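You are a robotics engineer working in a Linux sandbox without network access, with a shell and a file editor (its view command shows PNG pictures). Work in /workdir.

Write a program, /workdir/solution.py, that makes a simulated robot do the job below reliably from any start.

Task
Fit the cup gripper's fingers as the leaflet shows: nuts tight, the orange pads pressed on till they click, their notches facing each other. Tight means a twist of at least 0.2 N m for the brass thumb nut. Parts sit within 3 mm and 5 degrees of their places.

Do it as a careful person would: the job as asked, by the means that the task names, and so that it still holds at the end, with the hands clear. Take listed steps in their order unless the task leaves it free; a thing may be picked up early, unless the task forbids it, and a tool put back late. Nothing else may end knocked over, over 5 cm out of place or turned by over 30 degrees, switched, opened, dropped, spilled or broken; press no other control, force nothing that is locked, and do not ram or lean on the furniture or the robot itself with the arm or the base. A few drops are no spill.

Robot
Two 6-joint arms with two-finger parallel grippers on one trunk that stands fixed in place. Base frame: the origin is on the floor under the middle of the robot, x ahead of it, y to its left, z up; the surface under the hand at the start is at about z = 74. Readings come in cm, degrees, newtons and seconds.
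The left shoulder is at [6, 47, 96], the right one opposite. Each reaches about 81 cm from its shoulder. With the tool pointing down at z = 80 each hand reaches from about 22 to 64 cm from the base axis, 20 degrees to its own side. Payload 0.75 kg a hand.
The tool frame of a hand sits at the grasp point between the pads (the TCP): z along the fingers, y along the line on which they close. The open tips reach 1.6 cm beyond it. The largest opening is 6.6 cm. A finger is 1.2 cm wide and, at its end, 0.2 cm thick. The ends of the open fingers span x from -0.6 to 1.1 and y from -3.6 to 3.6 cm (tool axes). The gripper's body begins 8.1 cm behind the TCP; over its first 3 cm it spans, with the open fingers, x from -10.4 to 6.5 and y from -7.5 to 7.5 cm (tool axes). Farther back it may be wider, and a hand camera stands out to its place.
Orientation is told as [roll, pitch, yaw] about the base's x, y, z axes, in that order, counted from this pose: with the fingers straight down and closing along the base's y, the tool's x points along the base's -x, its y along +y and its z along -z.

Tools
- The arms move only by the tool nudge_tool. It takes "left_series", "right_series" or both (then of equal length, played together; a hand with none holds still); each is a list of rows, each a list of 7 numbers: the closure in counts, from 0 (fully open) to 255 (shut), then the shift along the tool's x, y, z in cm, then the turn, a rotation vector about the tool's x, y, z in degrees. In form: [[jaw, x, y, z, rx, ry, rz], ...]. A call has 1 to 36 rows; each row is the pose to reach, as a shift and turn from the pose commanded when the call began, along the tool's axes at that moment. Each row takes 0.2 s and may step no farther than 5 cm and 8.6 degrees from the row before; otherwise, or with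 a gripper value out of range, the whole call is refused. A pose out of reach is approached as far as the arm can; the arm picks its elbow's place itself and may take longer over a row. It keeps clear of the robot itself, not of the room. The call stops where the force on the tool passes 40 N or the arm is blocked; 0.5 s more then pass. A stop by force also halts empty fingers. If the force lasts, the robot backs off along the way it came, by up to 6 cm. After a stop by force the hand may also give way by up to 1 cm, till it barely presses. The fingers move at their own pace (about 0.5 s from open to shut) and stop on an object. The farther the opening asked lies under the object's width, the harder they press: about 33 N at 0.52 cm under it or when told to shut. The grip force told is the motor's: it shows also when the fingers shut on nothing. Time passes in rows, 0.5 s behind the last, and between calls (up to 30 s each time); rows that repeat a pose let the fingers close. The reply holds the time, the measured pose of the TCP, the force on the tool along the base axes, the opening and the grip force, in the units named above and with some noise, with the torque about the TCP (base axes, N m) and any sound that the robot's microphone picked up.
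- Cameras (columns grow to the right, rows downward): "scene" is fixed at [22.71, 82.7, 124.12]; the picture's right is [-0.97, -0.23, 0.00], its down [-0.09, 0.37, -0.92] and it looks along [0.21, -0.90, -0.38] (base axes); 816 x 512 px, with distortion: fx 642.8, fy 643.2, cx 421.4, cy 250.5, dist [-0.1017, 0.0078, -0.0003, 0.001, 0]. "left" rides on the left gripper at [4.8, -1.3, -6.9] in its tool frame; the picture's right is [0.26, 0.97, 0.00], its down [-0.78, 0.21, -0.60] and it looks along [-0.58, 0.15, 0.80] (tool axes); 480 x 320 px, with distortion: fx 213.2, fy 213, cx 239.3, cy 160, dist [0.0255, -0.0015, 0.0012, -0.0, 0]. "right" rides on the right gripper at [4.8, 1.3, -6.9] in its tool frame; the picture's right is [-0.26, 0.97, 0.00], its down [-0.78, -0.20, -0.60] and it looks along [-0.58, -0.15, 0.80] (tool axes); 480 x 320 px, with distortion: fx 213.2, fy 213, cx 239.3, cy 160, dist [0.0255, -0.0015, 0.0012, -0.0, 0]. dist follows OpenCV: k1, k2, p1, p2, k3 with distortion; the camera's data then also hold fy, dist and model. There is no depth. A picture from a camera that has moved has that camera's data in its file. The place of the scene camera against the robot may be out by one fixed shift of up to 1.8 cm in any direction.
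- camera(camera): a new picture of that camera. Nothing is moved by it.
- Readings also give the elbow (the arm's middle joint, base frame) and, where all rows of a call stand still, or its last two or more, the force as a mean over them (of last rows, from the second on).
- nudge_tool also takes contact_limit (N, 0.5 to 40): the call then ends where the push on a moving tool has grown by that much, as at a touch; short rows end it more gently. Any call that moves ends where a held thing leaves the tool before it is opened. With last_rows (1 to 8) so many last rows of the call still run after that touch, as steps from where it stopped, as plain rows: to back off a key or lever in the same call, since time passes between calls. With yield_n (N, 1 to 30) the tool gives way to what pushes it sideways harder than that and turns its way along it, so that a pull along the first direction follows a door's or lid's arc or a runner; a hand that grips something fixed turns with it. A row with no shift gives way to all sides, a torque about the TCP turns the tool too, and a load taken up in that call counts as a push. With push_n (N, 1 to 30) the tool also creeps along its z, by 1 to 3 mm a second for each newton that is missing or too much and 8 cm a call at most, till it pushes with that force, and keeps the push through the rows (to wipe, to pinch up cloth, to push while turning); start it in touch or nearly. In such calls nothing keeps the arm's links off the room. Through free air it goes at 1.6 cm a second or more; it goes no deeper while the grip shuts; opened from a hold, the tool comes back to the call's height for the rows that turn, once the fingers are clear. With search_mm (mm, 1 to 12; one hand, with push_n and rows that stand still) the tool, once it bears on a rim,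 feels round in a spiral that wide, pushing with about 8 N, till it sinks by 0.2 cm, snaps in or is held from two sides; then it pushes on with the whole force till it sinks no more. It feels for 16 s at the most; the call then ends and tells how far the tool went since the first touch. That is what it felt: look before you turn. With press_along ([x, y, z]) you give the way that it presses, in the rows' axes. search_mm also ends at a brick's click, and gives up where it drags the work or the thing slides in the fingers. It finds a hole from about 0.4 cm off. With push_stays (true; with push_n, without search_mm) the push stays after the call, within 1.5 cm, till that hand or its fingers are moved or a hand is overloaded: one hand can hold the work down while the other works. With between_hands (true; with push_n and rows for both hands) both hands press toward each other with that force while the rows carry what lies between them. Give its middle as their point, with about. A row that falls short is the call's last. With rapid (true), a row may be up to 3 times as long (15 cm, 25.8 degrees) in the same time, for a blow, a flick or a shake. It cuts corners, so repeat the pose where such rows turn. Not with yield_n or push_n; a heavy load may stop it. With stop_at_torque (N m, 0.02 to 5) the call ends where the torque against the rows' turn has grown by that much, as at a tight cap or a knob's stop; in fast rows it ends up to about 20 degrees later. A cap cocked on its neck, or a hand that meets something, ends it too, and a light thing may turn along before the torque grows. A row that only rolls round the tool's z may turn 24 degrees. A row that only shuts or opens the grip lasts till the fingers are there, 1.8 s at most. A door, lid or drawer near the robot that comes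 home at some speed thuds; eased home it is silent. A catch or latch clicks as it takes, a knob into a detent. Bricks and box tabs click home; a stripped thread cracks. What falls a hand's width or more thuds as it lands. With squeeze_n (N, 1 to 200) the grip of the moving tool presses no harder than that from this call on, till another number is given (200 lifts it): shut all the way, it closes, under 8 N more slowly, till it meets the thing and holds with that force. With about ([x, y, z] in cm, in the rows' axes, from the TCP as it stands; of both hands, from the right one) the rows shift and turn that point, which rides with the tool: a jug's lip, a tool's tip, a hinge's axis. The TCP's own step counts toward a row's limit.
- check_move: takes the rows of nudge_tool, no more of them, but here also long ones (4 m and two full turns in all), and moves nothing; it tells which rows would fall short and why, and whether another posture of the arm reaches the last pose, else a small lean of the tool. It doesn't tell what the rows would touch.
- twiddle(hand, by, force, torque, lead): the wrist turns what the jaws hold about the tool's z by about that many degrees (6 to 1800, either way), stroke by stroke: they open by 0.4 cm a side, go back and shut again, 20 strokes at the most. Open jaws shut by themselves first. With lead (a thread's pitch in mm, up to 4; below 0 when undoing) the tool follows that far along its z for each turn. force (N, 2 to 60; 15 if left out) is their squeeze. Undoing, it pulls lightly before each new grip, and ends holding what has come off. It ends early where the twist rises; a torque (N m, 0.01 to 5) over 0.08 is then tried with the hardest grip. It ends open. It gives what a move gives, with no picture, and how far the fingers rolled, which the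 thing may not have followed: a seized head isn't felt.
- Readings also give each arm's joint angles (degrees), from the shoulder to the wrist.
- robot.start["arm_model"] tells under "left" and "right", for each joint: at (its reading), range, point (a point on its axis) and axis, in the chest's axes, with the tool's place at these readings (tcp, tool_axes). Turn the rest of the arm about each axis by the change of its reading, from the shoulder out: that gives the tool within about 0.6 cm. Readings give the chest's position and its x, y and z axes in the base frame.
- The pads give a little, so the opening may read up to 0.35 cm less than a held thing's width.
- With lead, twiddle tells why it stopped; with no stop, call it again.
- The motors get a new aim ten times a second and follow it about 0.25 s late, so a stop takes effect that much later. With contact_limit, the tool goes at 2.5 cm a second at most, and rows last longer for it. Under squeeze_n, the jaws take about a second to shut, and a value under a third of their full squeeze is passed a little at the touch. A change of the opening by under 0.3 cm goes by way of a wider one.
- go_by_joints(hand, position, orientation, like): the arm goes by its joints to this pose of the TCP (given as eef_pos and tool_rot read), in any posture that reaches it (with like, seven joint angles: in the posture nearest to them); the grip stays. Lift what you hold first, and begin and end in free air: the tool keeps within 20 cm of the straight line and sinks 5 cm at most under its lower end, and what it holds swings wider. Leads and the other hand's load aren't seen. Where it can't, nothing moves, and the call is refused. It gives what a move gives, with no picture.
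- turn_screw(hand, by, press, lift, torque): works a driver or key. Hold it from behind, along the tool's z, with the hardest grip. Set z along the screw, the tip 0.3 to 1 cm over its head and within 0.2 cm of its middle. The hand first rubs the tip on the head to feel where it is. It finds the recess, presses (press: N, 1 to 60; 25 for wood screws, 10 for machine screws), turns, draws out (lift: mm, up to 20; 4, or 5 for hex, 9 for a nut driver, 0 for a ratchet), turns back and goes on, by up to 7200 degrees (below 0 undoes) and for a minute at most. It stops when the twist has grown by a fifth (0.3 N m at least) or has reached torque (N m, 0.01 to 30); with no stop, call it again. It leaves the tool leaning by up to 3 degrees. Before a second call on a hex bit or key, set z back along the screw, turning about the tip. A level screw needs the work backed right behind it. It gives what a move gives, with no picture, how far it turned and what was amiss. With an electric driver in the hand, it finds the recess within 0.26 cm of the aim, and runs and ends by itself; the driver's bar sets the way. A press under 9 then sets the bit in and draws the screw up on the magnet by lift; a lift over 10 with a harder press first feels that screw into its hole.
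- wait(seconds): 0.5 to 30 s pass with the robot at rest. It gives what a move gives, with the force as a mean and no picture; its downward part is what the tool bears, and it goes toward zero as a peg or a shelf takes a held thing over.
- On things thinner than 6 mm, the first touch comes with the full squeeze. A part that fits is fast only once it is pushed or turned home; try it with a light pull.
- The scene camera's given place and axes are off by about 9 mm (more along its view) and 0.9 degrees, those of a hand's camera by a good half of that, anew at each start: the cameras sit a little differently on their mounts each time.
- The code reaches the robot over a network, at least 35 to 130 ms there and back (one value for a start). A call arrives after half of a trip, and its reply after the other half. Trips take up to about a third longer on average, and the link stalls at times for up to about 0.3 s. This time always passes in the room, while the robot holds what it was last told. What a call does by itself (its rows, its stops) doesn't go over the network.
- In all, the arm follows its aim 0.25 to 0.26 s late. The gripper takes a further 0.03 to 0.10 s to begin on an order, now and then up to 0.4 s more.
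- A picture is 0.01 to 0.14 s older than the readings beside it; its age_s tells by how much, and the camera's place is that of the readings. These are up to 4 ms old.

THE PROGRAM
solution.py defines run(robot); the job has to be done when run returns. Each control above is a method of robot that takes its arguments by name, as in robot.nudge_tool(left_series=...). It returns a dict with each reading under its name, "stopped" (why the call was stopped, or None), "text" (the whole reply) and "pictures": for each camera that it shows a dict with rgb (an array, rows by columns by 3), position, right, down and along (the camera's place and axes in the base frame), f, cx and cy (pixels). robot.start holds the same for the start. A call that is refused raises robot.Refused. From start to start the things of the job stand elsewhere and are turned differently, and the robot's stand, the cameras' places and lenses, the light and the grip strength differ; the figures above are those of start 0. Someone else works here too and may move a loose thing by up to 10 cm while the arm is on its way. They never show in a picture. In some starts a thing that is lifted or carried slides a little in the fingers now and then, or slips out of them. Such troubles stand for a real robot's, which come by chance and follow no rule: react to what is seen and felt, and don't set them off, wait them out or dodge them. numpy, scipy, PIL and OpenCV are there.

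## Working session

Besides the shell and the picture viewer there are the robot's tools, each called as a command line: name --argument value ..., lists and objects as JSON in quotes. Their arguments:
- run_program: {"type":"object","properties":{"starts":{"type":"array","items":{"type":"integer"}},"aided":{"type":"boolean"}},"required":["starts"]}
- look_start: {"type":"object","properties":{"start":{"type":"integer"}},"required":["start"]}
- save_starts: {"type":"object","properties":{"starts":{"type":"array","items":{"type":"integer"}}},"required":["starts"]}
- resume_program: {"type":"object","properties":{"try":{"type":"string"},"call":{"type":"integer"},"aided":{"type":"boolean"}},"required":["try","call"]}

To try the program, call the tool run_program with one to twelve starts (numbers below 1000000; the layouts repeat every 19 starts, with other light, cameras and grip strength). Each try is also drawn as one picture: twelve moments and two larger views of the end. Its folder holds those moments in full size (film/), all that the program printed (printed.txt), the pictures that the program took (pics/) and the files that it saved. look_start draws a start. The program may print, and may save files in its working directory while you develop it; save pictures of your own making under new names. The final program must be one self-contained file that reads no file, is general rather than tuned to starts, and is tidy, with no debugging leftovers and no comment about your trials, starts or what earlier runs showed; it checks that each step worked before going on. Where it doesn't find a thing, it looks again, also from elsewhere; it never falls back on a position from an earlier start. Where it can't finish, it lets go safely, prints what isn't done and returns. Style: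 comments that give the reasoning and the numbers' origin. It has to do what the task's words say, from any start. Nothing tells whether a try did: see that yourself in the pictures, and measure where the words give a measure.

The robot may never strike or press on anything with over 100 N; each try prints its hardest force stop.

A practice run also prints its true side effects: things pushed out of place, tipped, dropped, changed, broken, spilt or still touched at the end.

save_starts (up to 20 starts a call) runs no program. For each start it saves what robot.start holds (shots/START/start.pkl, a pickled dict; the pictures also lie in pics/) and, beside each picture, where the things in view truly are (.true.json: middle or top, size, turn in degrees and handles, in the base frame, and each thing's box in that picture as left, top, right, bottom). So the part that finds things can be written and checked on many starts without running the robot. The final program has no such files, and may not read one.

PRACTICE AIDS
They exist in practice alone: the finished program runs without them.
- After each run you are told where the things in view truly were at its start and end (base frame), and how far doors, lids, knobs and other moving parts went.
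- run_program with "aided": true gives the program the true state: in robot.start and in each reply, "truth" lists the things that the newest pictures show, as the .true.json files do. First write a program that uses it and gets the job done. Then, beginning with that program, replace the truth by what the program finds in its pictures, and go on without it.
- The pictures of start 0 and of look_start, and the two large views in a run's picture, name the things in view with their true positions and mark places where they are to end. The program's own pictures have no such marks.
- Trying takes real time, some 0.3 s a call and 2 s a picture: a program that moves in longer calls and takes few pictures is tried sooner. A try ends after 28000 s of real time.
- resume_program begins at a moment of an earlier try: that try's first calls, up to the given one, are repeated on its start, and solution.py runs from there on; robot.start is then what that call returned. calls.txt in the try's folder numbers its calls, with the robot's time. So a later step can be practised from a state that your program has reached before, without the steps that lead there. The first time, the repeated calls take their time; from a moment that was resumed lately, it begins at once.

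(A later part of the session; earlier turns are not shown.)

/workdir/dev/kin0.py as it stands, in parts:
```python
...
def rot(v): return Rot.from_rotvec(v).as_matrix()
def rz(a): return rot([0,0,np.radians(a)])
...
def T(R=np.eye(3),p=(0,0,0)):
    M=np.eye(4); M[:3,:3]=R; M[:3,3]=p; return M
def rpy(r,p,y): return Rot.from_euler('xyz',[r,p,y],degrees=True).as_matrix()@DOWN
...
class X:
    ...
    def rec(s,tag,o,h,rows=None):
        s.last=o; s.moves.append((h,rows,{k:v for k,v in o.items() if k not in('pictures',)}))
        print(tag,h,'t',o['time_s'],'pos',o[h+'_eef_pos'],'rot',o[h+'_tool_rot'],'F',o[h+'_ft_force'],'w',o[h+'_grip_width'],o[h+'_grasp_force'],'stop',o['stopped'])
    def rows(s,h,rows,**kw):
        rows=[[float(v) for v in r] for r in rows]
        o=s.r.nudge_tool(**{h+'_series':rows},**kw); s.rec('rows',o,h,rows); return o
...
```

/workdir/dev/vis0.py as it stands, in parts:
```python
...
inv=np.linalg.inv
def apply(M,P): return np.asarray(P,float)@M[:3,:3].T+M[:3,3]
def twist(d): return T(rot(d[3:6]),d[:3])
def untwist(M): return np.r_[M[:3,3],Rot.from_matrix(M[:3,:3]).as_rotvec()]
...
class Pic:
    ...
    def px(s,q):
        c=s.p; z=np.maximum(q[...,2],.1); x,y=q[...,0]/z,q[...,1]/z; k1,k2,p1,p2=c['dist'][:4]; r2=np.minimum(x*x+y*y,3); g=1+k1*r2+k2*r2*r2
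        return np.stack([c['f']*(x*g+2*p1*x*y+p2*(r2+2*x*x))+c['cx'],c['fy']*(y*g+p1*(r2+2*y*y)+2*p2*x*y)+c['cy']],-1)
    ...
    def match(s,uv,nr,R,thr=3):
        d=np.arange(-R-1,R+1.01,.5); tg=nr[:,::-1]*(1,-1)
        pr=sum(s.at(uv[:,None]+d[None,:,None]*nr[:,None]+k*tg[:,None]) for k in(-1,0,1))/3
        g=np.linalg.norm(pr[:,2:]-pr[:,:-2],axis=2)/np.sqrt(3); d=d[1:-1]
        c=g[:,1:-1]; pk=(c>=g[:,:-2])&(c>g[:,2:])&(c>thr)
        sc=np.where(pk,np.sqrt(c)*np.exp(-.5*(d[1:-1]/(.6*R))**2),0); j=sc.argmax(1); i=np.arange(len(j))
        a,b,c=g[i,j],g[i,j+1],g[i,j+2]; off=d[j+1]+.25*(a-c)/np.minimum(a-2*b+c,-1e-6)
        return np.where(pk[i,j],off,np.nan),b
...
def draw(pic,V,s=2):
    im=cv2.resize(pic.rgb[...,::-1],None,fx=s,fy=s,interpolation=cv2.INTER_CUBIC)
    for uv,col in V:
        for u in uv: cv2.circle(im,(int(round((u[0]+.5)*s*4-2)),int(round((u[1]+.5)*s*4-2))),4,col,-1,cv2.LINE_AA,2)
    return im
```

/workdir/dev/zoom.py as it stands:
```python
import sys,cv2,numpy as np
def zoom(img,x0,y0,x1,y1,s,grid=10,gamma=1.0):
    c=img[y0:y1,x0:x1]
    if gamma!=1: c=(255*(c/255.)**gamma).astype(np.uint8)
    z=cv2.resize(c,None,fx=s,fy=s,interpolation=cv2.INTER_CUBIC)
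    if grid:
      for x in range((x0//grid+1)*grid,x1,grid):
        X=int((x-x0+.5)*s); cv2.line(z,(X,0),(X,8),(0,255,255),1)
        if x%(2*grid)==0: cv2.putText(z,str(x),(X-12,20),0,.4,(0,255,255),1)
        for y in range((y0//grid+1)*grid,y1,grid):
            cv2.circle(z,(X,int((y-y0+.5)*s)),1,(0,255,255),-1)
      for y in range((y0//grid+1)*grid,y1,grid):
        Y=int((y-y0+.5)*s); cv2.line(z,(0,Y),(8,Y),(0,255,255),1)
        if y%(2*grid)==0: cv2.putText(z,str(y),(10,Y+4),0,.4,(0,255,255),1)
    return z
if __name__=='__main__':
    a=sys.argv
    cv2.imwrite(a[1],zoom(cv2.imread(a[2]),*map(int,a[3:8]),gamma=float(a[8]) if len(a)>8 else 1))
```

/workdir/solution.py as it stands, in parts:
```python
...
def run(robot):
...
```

View /tmp/a.png

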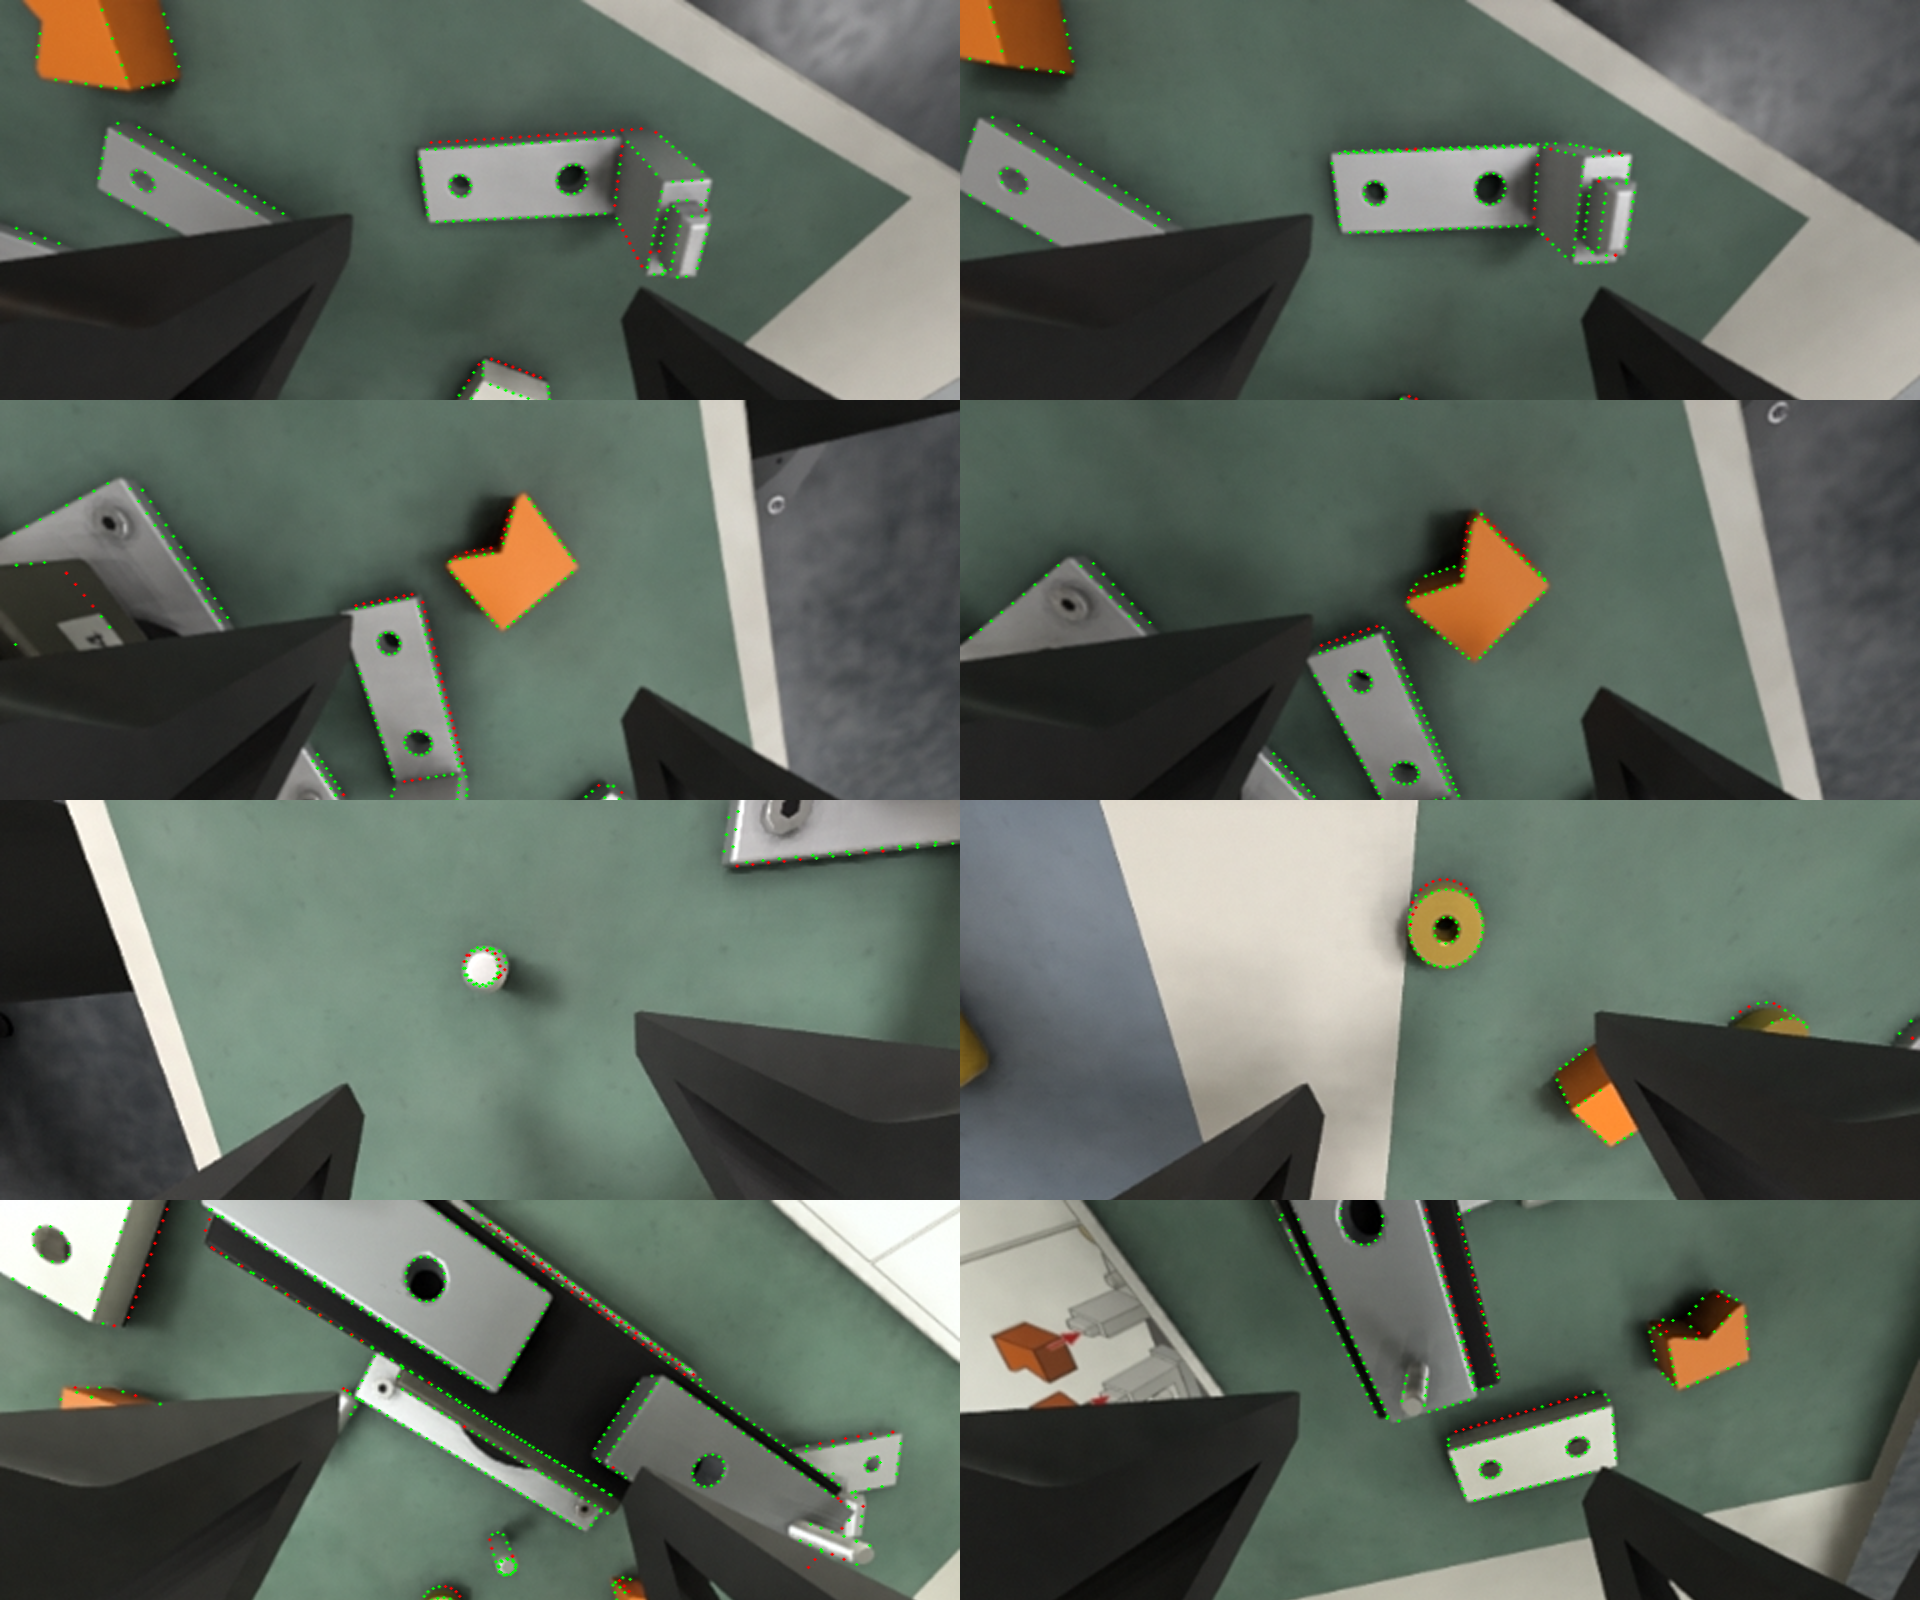

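```bash
cd /workdir; cat > dev/err1.py <<'EOF'
from vis0 import *
np.set_printoptions(suppress=True,linewidth=220,precision=2)
F=pickle.load(open('dev/fits2.pkl','rb'))
def axes(model,q):
    M=np.eye(4); A=[];P=[]
    for j in(0,1,3,4,5,6):
        a=np.array(model['axis'][j]); a=a/np.linalg.norm(a); p=np.array(model['point'][j])+[0,0,96]
        A.append(M[:3,:3]@a); P.append(apply(M,p)); R=rot(a*np.radians(q[j]-model['at'][j])); M=M@T(R,p-R@p)
    return np.array(A),np.array(P),M
if __name__=='__main__':
 for run in('004_start2','005_start8'):
  st=pickle.load(open(f'shots/{run.split("start")[1]}/start.pkl','rb'))
  for h in('left','right'):
    G=[f for f in F if f['run']==run and f['h']==h]; rows=[]
    if len(G)<15: continue
    for f in G:
        e=f['e']; C0=Pic(e['pic']).C; d=untwist(inv(C0)@f['C']); A,P,M=axes(st['arm_model'][h],e[h+'_joint angles']); R=C0[:3,:3]
        Jq=np.r_[R.T@np.cross(A,C0[:3,3]-P).T,R.T@A.T]
        Tl=T(rpy(*e[h+'_tool_rot']),e[h+'_eef_pos'])
        ms=[((P[1]+P[2])/2,.8,1),((P[2]+P[4])/2,.7,2),(apply(Tl,[0,0,-15]),.3,4),(apply(Tl,[-1.,0,-9]),.6,5)]
        tau=np.array([sum(np.cross(p-P[j],[0,0,-9.81*m])@A[j] for p,m,l in ms if l>=j)/100 for j in range(6)])
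        Jb=np.c_[np.r_[R.T,np.zeros((3,3))],np.r_[R.T@np.cross(np.eye(3),C0[:3,3]-P[1]).T,R.T]]
        rows.append((d,Jq,tau,Jb,np.linalg.inv(np.linalg.inv(f['H']/20/.3**2)+np.diag([.02,.02,.02,.001,.001,.001])**2),np.radians(np.array(e[h+'_joint angles'])[[0,1,3,4,5,6]])))
    def fit(name,fn,pr,show=False):
        Js=[fn(*r[1:4],r[5]) for r in rows]; pr=np.array(pr,float); w=np.ones(len(rows))
        for _ in range(8):
            H=sum(wi*J.T@r[4]@J for J,r,wi in zip(Js,rows,w))+np.diag(1/pr**2); x=np.linalg.solve(H,sum(wi*J.T@r[4]@r[0] for J,r,wi in zip(Js,rows,w)))
            res=np.array([r[0]-J@x for J,r in zip(Js,rows)]); chi=np.array([e@r[4]@e for e,r in zip(res,rows)]); w=1/(1+chi/np.median(chi)/3)
        print(run,h,name,'chi',np.median(chi).round(1),'mad cm/deg',np.median(abs(res),0)*1.5*[1,1,1,57.3,57.3,57.3]); print('     ',x*np.where(pr<.2,57.3,1))
        if show: print(np.c_[res*[1,1,1,57.3,57.3,57.3],chi,[r[2] for r in rows]])
    m=[.5]*3+[.03]*3
    fit('mount+off',lambda J,t,B,q:np.c_[np.eye(6),J[:,:5]],m+[.05]*5)
    fit('+compl',lambda J,t,B,q:np.c_[np.eye(6),J[:,:5],J*t],m+[.05]*5+[.02]*6)
    fit('+base',lambda J,t,B,q:np.c_[np.eye(6),J[:,:5],B[:,:5]],m+[.05]*5+[.5]*3+[.02]*2)
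    fit('+sign',lambda J,t,B,q:np.c_[np.eye(6),J[:,:5],J*t,(J*np.tanh(t/.02))[:,3:]],m+[.05]*5+[.02]*9,run[:3]=='004')
    fit('+scale',lambda J,t,B,q:np.c_[np.eye(6),J[:,:5],J*q],m+[.05]*5+[.02]*6)
EOF
python3 dev/err1.py
```

```text
004_start2 left mount+off chi 2.6 mad cm/deg [0.04 0.05 0.03 0.09 0.16 0.08]
      [-0.55  0.15  0.3   0.16  2.36 -2.21  0.38  0.51 -0.74 -0.91  0.81]
004_start2 left +compl chi 2.2 mad cm/deg [0.05 0.06 0.03 0.1  0.15 0.07]
      [-0.56  0.19  0.22  0.17  2.39 -2.22  0.38  0.85 -0.23 -0.91  0.83  0.   -0.02 -0.17 -0.28 -0.08 -0.02]
004_start2 left +base chi 0.7 mad cm/deg [0.03 0.04 0.04 0.06 0.07 0.08]
      [-0.52  0.15  0.28  0.17  2.21 -2.07  0.15  0.56 -0.63 -0.81  0.75 -0.15 -0.19  0.03  0.04 -0.18]
004_start2 left +sign chi 2.1 mad cm/deg [0.04 0.06 0.03 0.09 0.14 0.07]
      [-0.56  0.19  0.22  0.17  2.39 -2.22  0.38  0.85 -0.17 -0.91  0.83  0.   -0.02 -0.18 -0.35 -0.07 -0.01  0.02  0.   -0.29]
[[ 0.01 -0.02 -0.01 -0.08 -0.03  0.02  0.08  0.    6.78  3.97  0.08  0.47  0.  ]
 [-0.05 -0.04  0.05  0.01  0.14 -0.08  5.81  0.    8.47  3.92 -0.16  0.31  0.  ]
 [-0.05  0.05 -0.03  0.07  0.12  0.06  1.72  0.    8.3   3.79 -0.35  0.13  0.  ]
 [-0.04  0.02 -0.02  0.04  0.08  0.01  0.58  0.    8.19  3.86 -0.22  0.18 -0.  ]
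 [ 0.01  0.06 -0.01  0.06  0.08  0.02  2.17  0.    8.71  3.84 -0.23  0.18 -0.  ]
 [ 0.05 -0.07 -0.06 -0.28 -0.08 -0.05  3.26  0.    8.61  3.81  0.24  0.14 -0.  ]
 [-0.03  0.03 -0.01  0.05  0.18  0.02  1.51  0.    7.54  3.8   0.12  0.36  0.  ]
 [-0.01  0.04 -0.06  0.08 -0.08  0.06  1.34  0.    8.8   3.73  0.37  0.06  0.  ]
 [ 0.02 -0.17 -0.06 -0.43 -0.15  0.11  1.61  0.    7.91  3.99  0.06  0.36 -0.  ]
 [-0.02  0.05 -0.02  0.04  0.1   0.18  3.66  0.    8.71  4.01 -0.1   0.35  0.  ]
 [ 0.   -0.08 -0.07 -0.39 -0.09 -0.02  3.12  0.    9.21  3.84  0.31  0.15 -0.  ]
 [-0.05  0.05  0.03  0.08  0.13  0.18  3.16  0.    8.1   3.75 -0.46  0.06 -0.  ]
 [-0.   -0.    0.03  0.04  0.07 -0.16  2.08  0.    9.02  3.99 -0.05  0.32 -0.  ]
 [-0.01  0.06 -0.02  0.1   0.09  0.01  1.06  0.    6.95  3.8   0.23  0.32 -0.  ]
 [ 0.02  0.02 -0.01  0.03 -0.03 -0.09  0.84  0.    6.38  3.57  0.27  0.09 -0.  ]
 [ 0.02 -0.02  0.01  0.04 -0.19 -0.11  7.17  0.    8.05  3.84  0.22  0.24  0.  ]
 [-0.03  0.09 -0.    0.08  0.    0.03  2.06  0.    8.51  3.63  0.1  -0.   -0.  ]
 [ 0.09  0.   -0.02  0.06 -0.12  0.01  5.15  0.    9.02  3.79  0.24  0.13 -0.  ]
 [ 0.05  0.01  0.01  0.03 -0.1  -0.02  1.43  0.    8.96  3.72  0.2   0.04  0.  ]
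 [ 0.06 -0.01 -0.08 -0.01 -0.15 -0.03  1.39  0.    8.4   3.65  0.12 -0.02  0.  ]
 [-0.04 -0.04  0.   -0.1  -0.05 -0.04  3.13  0.    8.47  3.75 -0.05  0.11 -0.  ]
 [ 0.04  0.02  0.04  0.05 -0.2  -0.08  5.09  0.    8.11  3.79  0.32  0.13 -0.  ]]
004_start2 left +scale chi 2.2 mad cm/deg [0.05 0.05 0.03 0.09 0.17 0.06]
      [-0.56  0.18  0.25  0.16  2.38 -2.22  0.38  0.6  -1.06 -0.91  0.68  0.01  0.08  0.17  0.16  0.14 -0.  ]
004_start2 right mount+off chi 2.3 mad cm/deg [0.05 0.06 0.05 0.21 0.11 0.06]
      [ 0.73  0.08  0.7   0.06 -1.07  1.51 -0.39 -0.08  0.19  0.88 -0.23]
004_start2 right +compl chi 2.2 mad cm/deg [0.05 0.06 0.06 0.19 0.1  0.04]
      [ 0.73  0.09  0.68  0.05 -1.08  1.52 -0.39 -0.01  0.59  0.88 -0.24  0.   -0.   -0.12 -0.1   0.08  0.  ]
004_start2 right +base chi 1.2 mad cm/deg [0.03 0.03 0.04 0.09 0.08 0.06]
      [ 0.75  0.12  0.64  0.06 -1.18  1.64 -0.22  0.25  0.18  0.89 -0.18  0.13 -0.11 -0.16  0.27 -0.33]
004_start2 right +sign chi 2.2 mad cm/deg [0.05 0.06 0.06 0.19 0.1  0.04]
      [ 0.73  0.09  0.68  0.05 -1.08  1.52 -0.39 -0.01  0.58  0.88 -0.24  0.   -0.   -0.11 -0.1   0.09  0.   -0.   -0.01  0.04]
[[-0.04  0.09 -0.04  0.27 -0.06  0.2   2.25  0.    7.15  3.78 -0.29  0.22  0.  ]
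 [-0.04 -0.08 -0.05 -0.17  0.02  0.16  1.31  0.    5.94  3.6   0.42  0.05  0.  ]
 [ 0.01 -0.17 -0.05 -0.49 -0.01  0.01  3.63  0.    7.72  3.76  0.04  0.08 -0.  ]
 [-0.03 -0.   -0.03 -0.03  0.12  0.01  2.03  0.    7.91  3.58 -0.4  -0.03  0.  ]
 [-0.03 -0.07 -0.09 -0.25  0.09  0.11  1.41  0.    8.72  3.69  0.2   0.04 -0.  ]
 [-0.07  0.15 -0.06  0.25  0.13  0.2   2.52  0.    8.01  3.8  -0.39  0.12  0.  ]
 [ 0.   -0.03 -0.05 -0.15 -0.02 -0.01  0.93  0.    6.58  3.89 -0.01  0.32 -0.  ]
 [-0.01 -0.03 -0.06 -0.1   0.01 -0.07  0.76  0.    6.78  3.93 -0.05  0.31 -0.  ]
 [-0.08 -0.03 -0.04 -0.01  0.21 -0.03  2.26  0.    8.83  3.71 -0.18  0.09  0.  ]
 [-0.02 -0.01 -0.01 -0.03  0.05  0.03  0.41  0.    6.75  3.72  0.13  0.37 -0.  ]
 [-0.02 -0.1  -0.07 -0.25 -0.   -0.03  3.08  0.    8.03  3.88  0.07  0.2   0.  ]
 [-0.01 -0.13 -0.11 -0.53  0.04 -0.01  3.99  0.    8.46  3.87  0.2   0.19  0.  ]
 [-0.05  0.    0.03 -0.    0.11  0.08  1.58  0.    8.15  3.77 -0.07  0.14  0.  ]
 [ 0.01 -0.05 -0.   -0.24 -0.01 -0.    2.08  0.    7.27  3.79  0.1   0.23 -0.  ]
 [ 0.09  0.08  0.03  0.18 -0.12 -0.03  3.31  0.    7.14  3.79  0.37  0.13  0.  ]
 [ 0.03 -0.13 -0.06 -0.55 -0.09  0.06  4.65  0.    7.93  3.71  0.05  0.11  0.  ]
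 [ 0.01 -0.03  0.02  0.02 -0.06 -0.03  1.36  0.    7.69  3.66  0.25  0.05 -0.  ]
 [ 0.03  0.04  0.02  0.08 -0.09 -0.12  2.5   0.    7.42  3.74 -0.33  0.1  -0.  ]
 [ 0.03  0.02  0.01  0.09 -0.07 -0.11  1.49  0.    7.86  3.74 -0.19  0.05  0.  ]
 [-0.    0.    0.02  0.   -0.02 -0.02  0.63  0.    8.42  3.66  0.08 -0.01  0.  ]
 [ 0.08  0.03 -0.    0.1  -0.26 -0.03  3.53  0.    8.44  3.55  0.44 -0.1  -0.  ]
 [ 0.08  0.01  0.02  0.08 -0.12  0.    2.69  0.    7.63  3.64  0.37 -0.    0.  ]]
004_start2 right +scale chi 2.4 mad cm/deg [0.05 0.05 0.06 0.18 0.09 0.06]
      [ 0.73  0.1   0.67  0.05 -1.08  1.51 -0.36 -0.06  0.12  0.89 -0.29 -0.04  0.05  0.05  0.07  0.03 -0.01]
005_start8 left mount+off chi 37.1 mad cm/deg [0.19 0.13 0.11 0.27 0.27 0.25]
      [-0.73 -0.24 -0.2  -0.13  2.49 -4.78  1.2  -0.74  1.5  -0.62 -3.08]
005_start8 left +compl chi 15.9 mad cm/deg [0.18 0.08 0.06 0.2  0.23 0.22]
      [-0.74 -0.35 -0.03 -0.07  2.57 -4.76  1.23 -1.6   0.3  -0.68 -3.18  0.    0.07  0.44  0.85 -0.34  0.06]
005_start8 left +base chi 1.7 mad cm/deg [0.06 0.02 0.04 0.04 0.18 0.08]
      [-0.61 -0.24 -0.16 -0.04  2.06 -4.07  0.27  0.48 -0.3  -0.83 -2.74 -1.13 -0.11  0.17  0.   -0.03]
005_start8 left +sign chi 13.1 mad cm/deg [0.18 0.07 0.06 0.19 0.17 0.23]
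      [-0.74 -0.34 -0.04 -0.07  2.57 -4.76  1.24 -1.58  0.38 -0.69 -3.18  0.    0.07  0.42  0.81 -0.12  0.02  0.   -0.05  0.94]
005_start8 left +scale chi 13.5 mad cm/deg [0.15 0.08 0.05 0.19 0.23 0.21]
      [-0.75 -0.31 -0.09 -0.06  2.56 -4.72  1.05 -1.11  2.65 -0.65 -3.06  0.21 -0.01 -0.52 -0.12 -0.22  0.06]
```

```bash
cd /workdir; python3 - <<'EOF'
import sys; sys.path.insert(0,'dev')
from vis0 import *
from zoom import zoom
L=[e for e in pickle.load(open('runs/005_start1/log.pkl','rb')) if e['tag']=='jaw' and e['cam']=='right']
print([e['right_grip_width'] for e in L])
ims=[zoom(L[i]['pic']['rgb'][...,::-1].copy(),0,70,480,320,2,20,.45) for i in(0,2,4,6)]
cv2.imwrite('/tmp/a.png',np.vstack([np.hstack(ims[:2]),np.hstack(ims[2:])]))
EOF
```

```text
[0.0, 1.0, 2.11, 3.09, 4.11, 5.32, 6.59]
```

View /tmp/a.png

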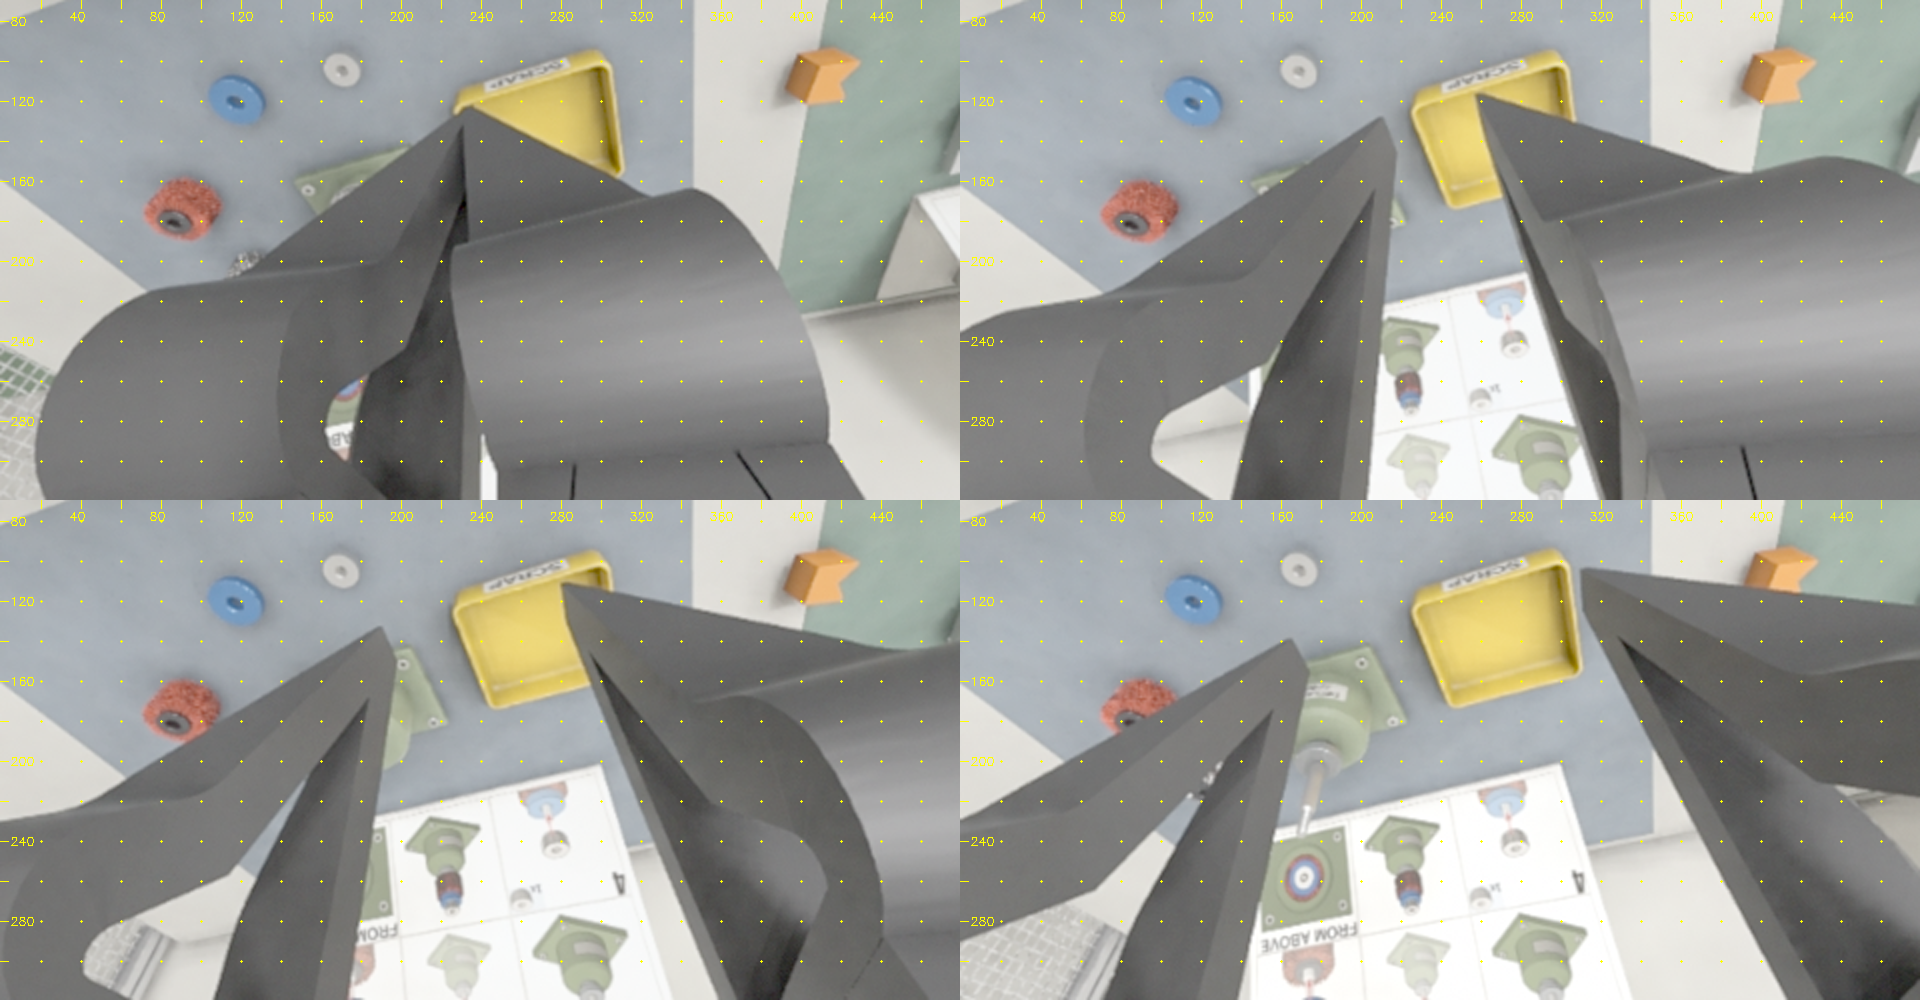

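```bash
cd /workdir; cat > dev/hand1.py <<'EOF'
from vis0 import *
from scipy.optimize import least_squares
np.set_printoptions(suppress=True,linewidth=220,precision=3)
NOM={'left':T(np.array([[.2559,-.7754,-.5773],[.9667,.2052,.1528],[0,-.5972,.8021]]),[4.77,-1.26,-6.92]),'right':T(np.array([[-.2559,-.7754,-.5773],[.9667,-.2052,-.1528],[0,-.5972,.8021]]),[4.77,1.26,-6.92])}
data=[]
for e in pickle.load(open('runs/005_start1/log.pkl','rb')):
    if e['tag']=='jaw' and e[e['cam']+'_grip_width']>1.5: data.append((1,e['cam'],Pic(e['pic']),e[e['cam']+'_grip_width']))
for s in range(19):
    d=pickle.load(open(f'shots/{s}/start.pkl','rb'))
    for h in NOM: data.append((s,h,Pic(d['pictures'][h]),6.6))
def pts(m,w,h):
    tx,tz,a0,x1,a1,x2,b1,b0,tx2=m; P=[];Tn=[]
    for sg in(1,-1):
        g=w/2; near=(sg>0)==(h=='right')
        for k,(a,b,n,t0,t1) in enumerate((((tx,g+a0,tz),(-tx2,g+a0,tz),4,.25,.75),((-tx2,g+a0,tz),(-x1,g+a1,-4),24,.05,.9),((tx,g+b0,tz),(x2,g+b1,-3),20,.05,.75))):
            if k<2 and near and w<3.5: continue
            a,b=np.array(a)*(1,sg,1),np.array(b)*(1,sg,1); t=np.linspace(t0,t1,n)[:,None]; P.append(a+t*(b-a)); Tn.append(np.tile(b-a,(n,1)))
    return np.concatenate(P),np.concatenate(Tn)
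m=np.array([.6,1.6,0,2.3,0,2.,1.4,.2,.6]); keys=sorted({d[:2] for d in data}); mo={k:np.zeros(6) for k in keys}
def pr(pic,h,d,P): return pic.px(apply(inv(NOM[h]@twist(d)),P))
for R in(22,16,12,8,5,3,2,2):
    rows=[];n=9+6*len(keys); ims=[]
    for s,h,pic,w in data:
        P,Tn=pts(m,w,h); uv=pr(pic,h,mo[s,h],P); t=pr(pic,h,mo[s,h],P+1e-3*Tn)-uv; nr=(t/np.linalg.norm(t,axis=1)[:,None])[:,::-1]*(1,-1)
        im=pic.img; pic.img=np.minimum(im,110) if R>4 else im; off,st=pic.match(uv,nr,R,6); pic.img=im
        ok=np.isfinite(off)&(uv[:,0]>3)&(uv[:,0]<476)&(uv[:,1]<316); J=np.zeros((len(P),n))
        for j in range(9): J[:,j]=((pr(pic,h,mo[s,h],pts(m+1e-4*np.eye(9)[j],w,h)[0])-uv)*nr).sum(1)/1e-4
        for j in range(6): J[:,9+6*keys.index((s,h))+j]=((pr(pic,h,mo[s,h]+1e-5*np.eye(6)[j],P)-uv)*nr).sum(1)/1e-5
        rows.append((J[ok],off[ok])); g=abs(off)<1; ims.append(draw(pic,[(uv[g],(0,255,0)),(uv[~g],(0,0,255))],1))
    J,r=[np.concatenate(a) for a in zip(*rows)]; pw=1/np.r_[[.3,.03,.1,1,.5,1,1,.2,.3],np.tile([.3]*3+[.006]*3,len(keys))]**2; x0=np.r_[m-[.6,1.6,0,2.3,0,2.,1.4,.2,.6],np.concatenate([mo[k] for k in keys])]; x=np.zeros(n)
    for _ in range(6):
        w=1/(1+((r-J@x)/(R/4))**2)/(R/2)**2; H=J.T@(J*w[:,None])+np.diag(pw); x=np.linalg.solve(H,J.T@(w*r)-pw*x0)
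    m+=x[:9]
    for i,k in enumerate(keys): mo[k]+=x[9+6*i:15+6*i]
    print(R,np.median(abs(r)),np.mean(abs(r)<1),m)
A=np.array([mo[k] for k in keys])*[1,1,1,57.3,57.3,57.3]; print(A.mean(0),A.std(0))
for k in keys:
    if k[0] in(1,2,8): print(k,mo[k]*[1,1,1,57.3,57.3,57.3],np.sqrt(np.diag(inv(H)))[9+6*keys.index(k):][:6])
cv2.imwrite('/tmp/a.png',np.vstack([np.hstack(ims[i:i+4]) for i in(0,4,12)]))
EOF
python3 dev/hand1.py
```

```text
22 6.037722826084701 0.09756662804171495 [ 0.793  1.605 -0.063  2.167  0.418  1.812  2.138  0.248  0.141]
16 1.215459842765117 0.42860375650599686 [ 0.795  1.599 -0.071  2.131  0.488  1.717  2.313  0.283  0.127]
12 0.6099576906772022 0.6925867150306053 [ 0.794  1.596 -0.06   2.132  0.507  1.724  2.267  0.28   0.125]
8 0.4348764081883719 0.8347428571428571 [ 0.787  1.6   -0.054  2.181  0.532  1.72   2.264  0.283  0.132]
5 0.3005891951581165 0.9338691159586682 [ 0.776  1.608 -0.042  2.211  0.549  1.716  2.253  0.284  0.149]
3 0.26159901409095065 0.968062948391576 [ 0.777  1.625 -0.025  2.217  0.541  1.708  2.236  0.24   0.183]
2 0.11028515053253446 0.984171322160149 [ 0.771  1.63  -0.017  2.226  0.548  1.708  2.22   0.239  0.194]
2 0.09096899156245036 0.9848872355266217 [ 0.771  1.63  -0.017  2.223  0.546  1.709  2.216  0.238  0.194]
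[-0.006  0.031 -0.076 -0.016  0.047 -0.032] [0.323 0.25  0.562 0.159 0.184 0.316]
(1, 'left') [-0.092 -0.246 -0.244 -0.004 -0.229 -0.26 ] [0.026 0.047 0.042 0.003 0.002 0.001]
(1, 'right') [ 0.114 -0.067 -0.075  0.257 -0.285 -0.257] [0.025 0.046 0.041 0.002 0.002 0.001]
(2, 'left') [-0.281  0.14   0.352  0.157  0.199  0.384] [0.038 0.051 0.043 0.004 0.004 0.002]
(2, 'right') [ 0.584  0.122  0.692  0.079  0.123 -0.079] [0.035 0.049 0.042 0.003 0.004 0.002]
(8, 'left') [-0.285 -0.251 -0.044  0.145 -0.245 -0.472] [0.043 0.052 0.045 0.004 0.004 0.002]
(8, 'right') [-0.289 -0.168 -0.164  0.138  0.027  0.216] [0.043 0.053 0.044 0.004 0.004 0.002]
```

View /tmp/a.png

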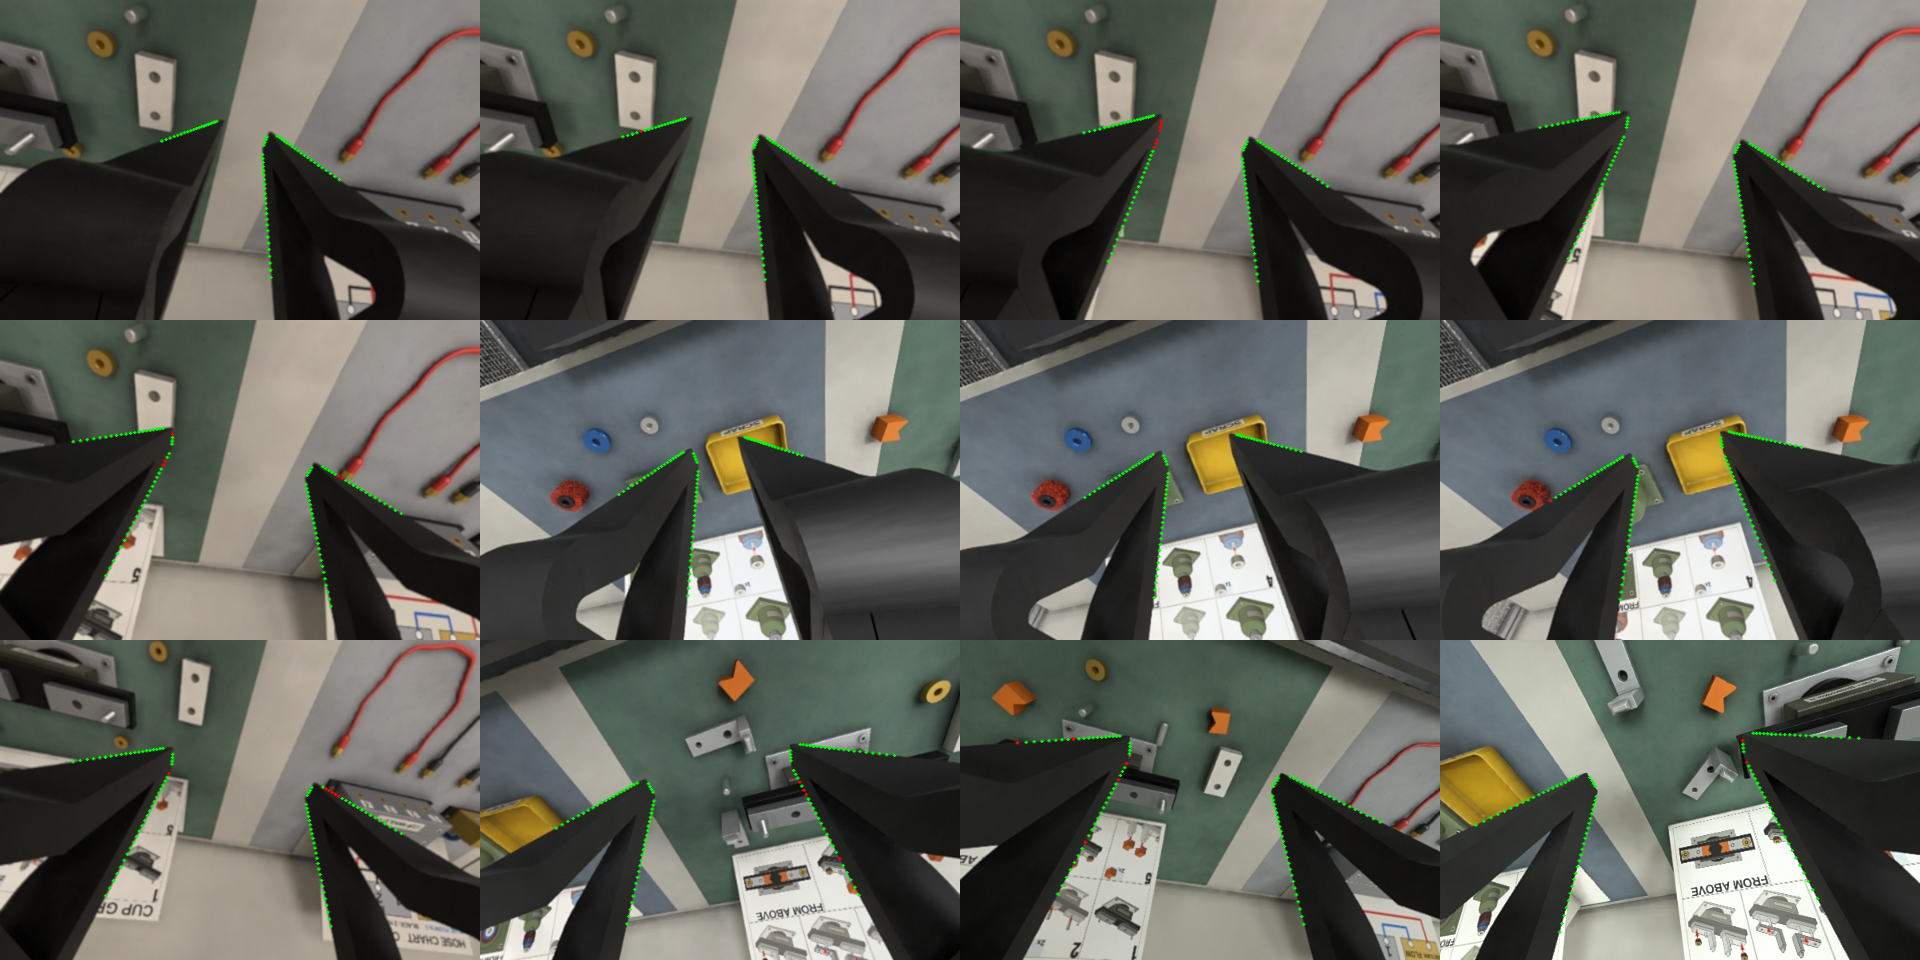

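```bash
cd /workdir; cat > dev/carve.py <<'EOF'
from vis0 import *
from scipy.optimize import minimize
L=[e for e in pickle.load(open('runs/005_start1/log.pkl','rb')) if e['tag']=='sil']
pics=[Pic(e['pic']) for e in L]; Ms=[T(rpy(*e['left_tool_rot']),e['left_eef_pos']) for e in L]
masks=[np.clip((85-p.img.max(2))/30+.5,0,1).astype(np.float32) for p in pics]
def carve(x,P):
    v=np.ones(len(P),np.float32); c=Ms[0][:3,3]
    D=T(p=c+x[:3])@T(rot([x[3],x[4],0]))@T(p=-c)
    for p,M,m in zip(pics,Ms,masks):
        uv=p.px(apply(inv(p.C)@D@M@T(rz(x[5])),P)); v=np.minimum(v,ndimage.map_coordinates(m,uv.T[::-1],order=1))
    return v
g=np.mgrid[-11:8:.5,-9:9:.5,-15:2:.5].reshape(3,-1).T
best=max(((carve(np.array([a,0,0,0,b,0]),g).sum(),a,b) for a in np.arange(-1.5,1.6,.5) for b in(-.06,-.03,0,.03,.06)))
o=minimize(lambda y:-carve(np.array([y[0],y[1],0,y[2]/20,y[3]/20,0]),g).sum(),[best[1],0,0,best[2]*20],method='Powell',options=dict(maxfev=300)); y=o.x; x=np.array([y[0],y[1],0,y[2]/20,y[3]/20,0]); print(best,o.fun,x)
G=np.mgrid[-12:8:.1,-9:9:.1,-21:3:.15]; V=carve(x,G.reshape(3,-1).T).reshape(G.shape[1:])>.5
out=[]
for ax,(a,b) in((1,((-12,8),(-21,3))),(0,((-9,9),(-21,3))),(2,((-12,8),(-9,9)))):
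    im=(255-np.minimum((V[:,:,40:] if ax==2 else V).sum(ax)*6+60*(V[:,:,40:] if ax==2 else V).any(ax),255)).astype(np.uint8).T; im=cv2.cvtColor(cv2.resize(im,((a[1]-a[0])*30,(b[1]-b[0])*30)),cv2.COLOR_GRAY2BGR)
    for t in range(a[0],a[1]): cv2.line(im,((t-a[0])*30,0),((t-a[0])*30,900),(255,150,0) if t else (0,0,255),1); cv2.putText(im,str(t),((t-a[0])*30,12),0,.35,(0,0,200))
    for t in range(b[0],b[1]): cv2.line(im,(0,(t-b[0])*30),(900,(t-b[0])*30),(255,150,0) if t else (0,0,255),1); cv2.putText(im,str(t),(0,(t-b[0])*30),0,.35,(0,0,200))
    out.append(np.pad(im,((0,720-im.shape[0]),(0,10),(0,0))))
cv2.imwrite('/tmp/a.png',np.hstack(out))
EOF
time python3 dev/carve.py
```

```text
(np.float32(2803.3228), np.float64(1.5), 0.06) -46512.0 [ 6646.49113953 -7887.56518085     0.           151.69764648
    52.74673809     0.        ]
real	0m10.996s
user	0m11.534s
sys	0m1.499s
```

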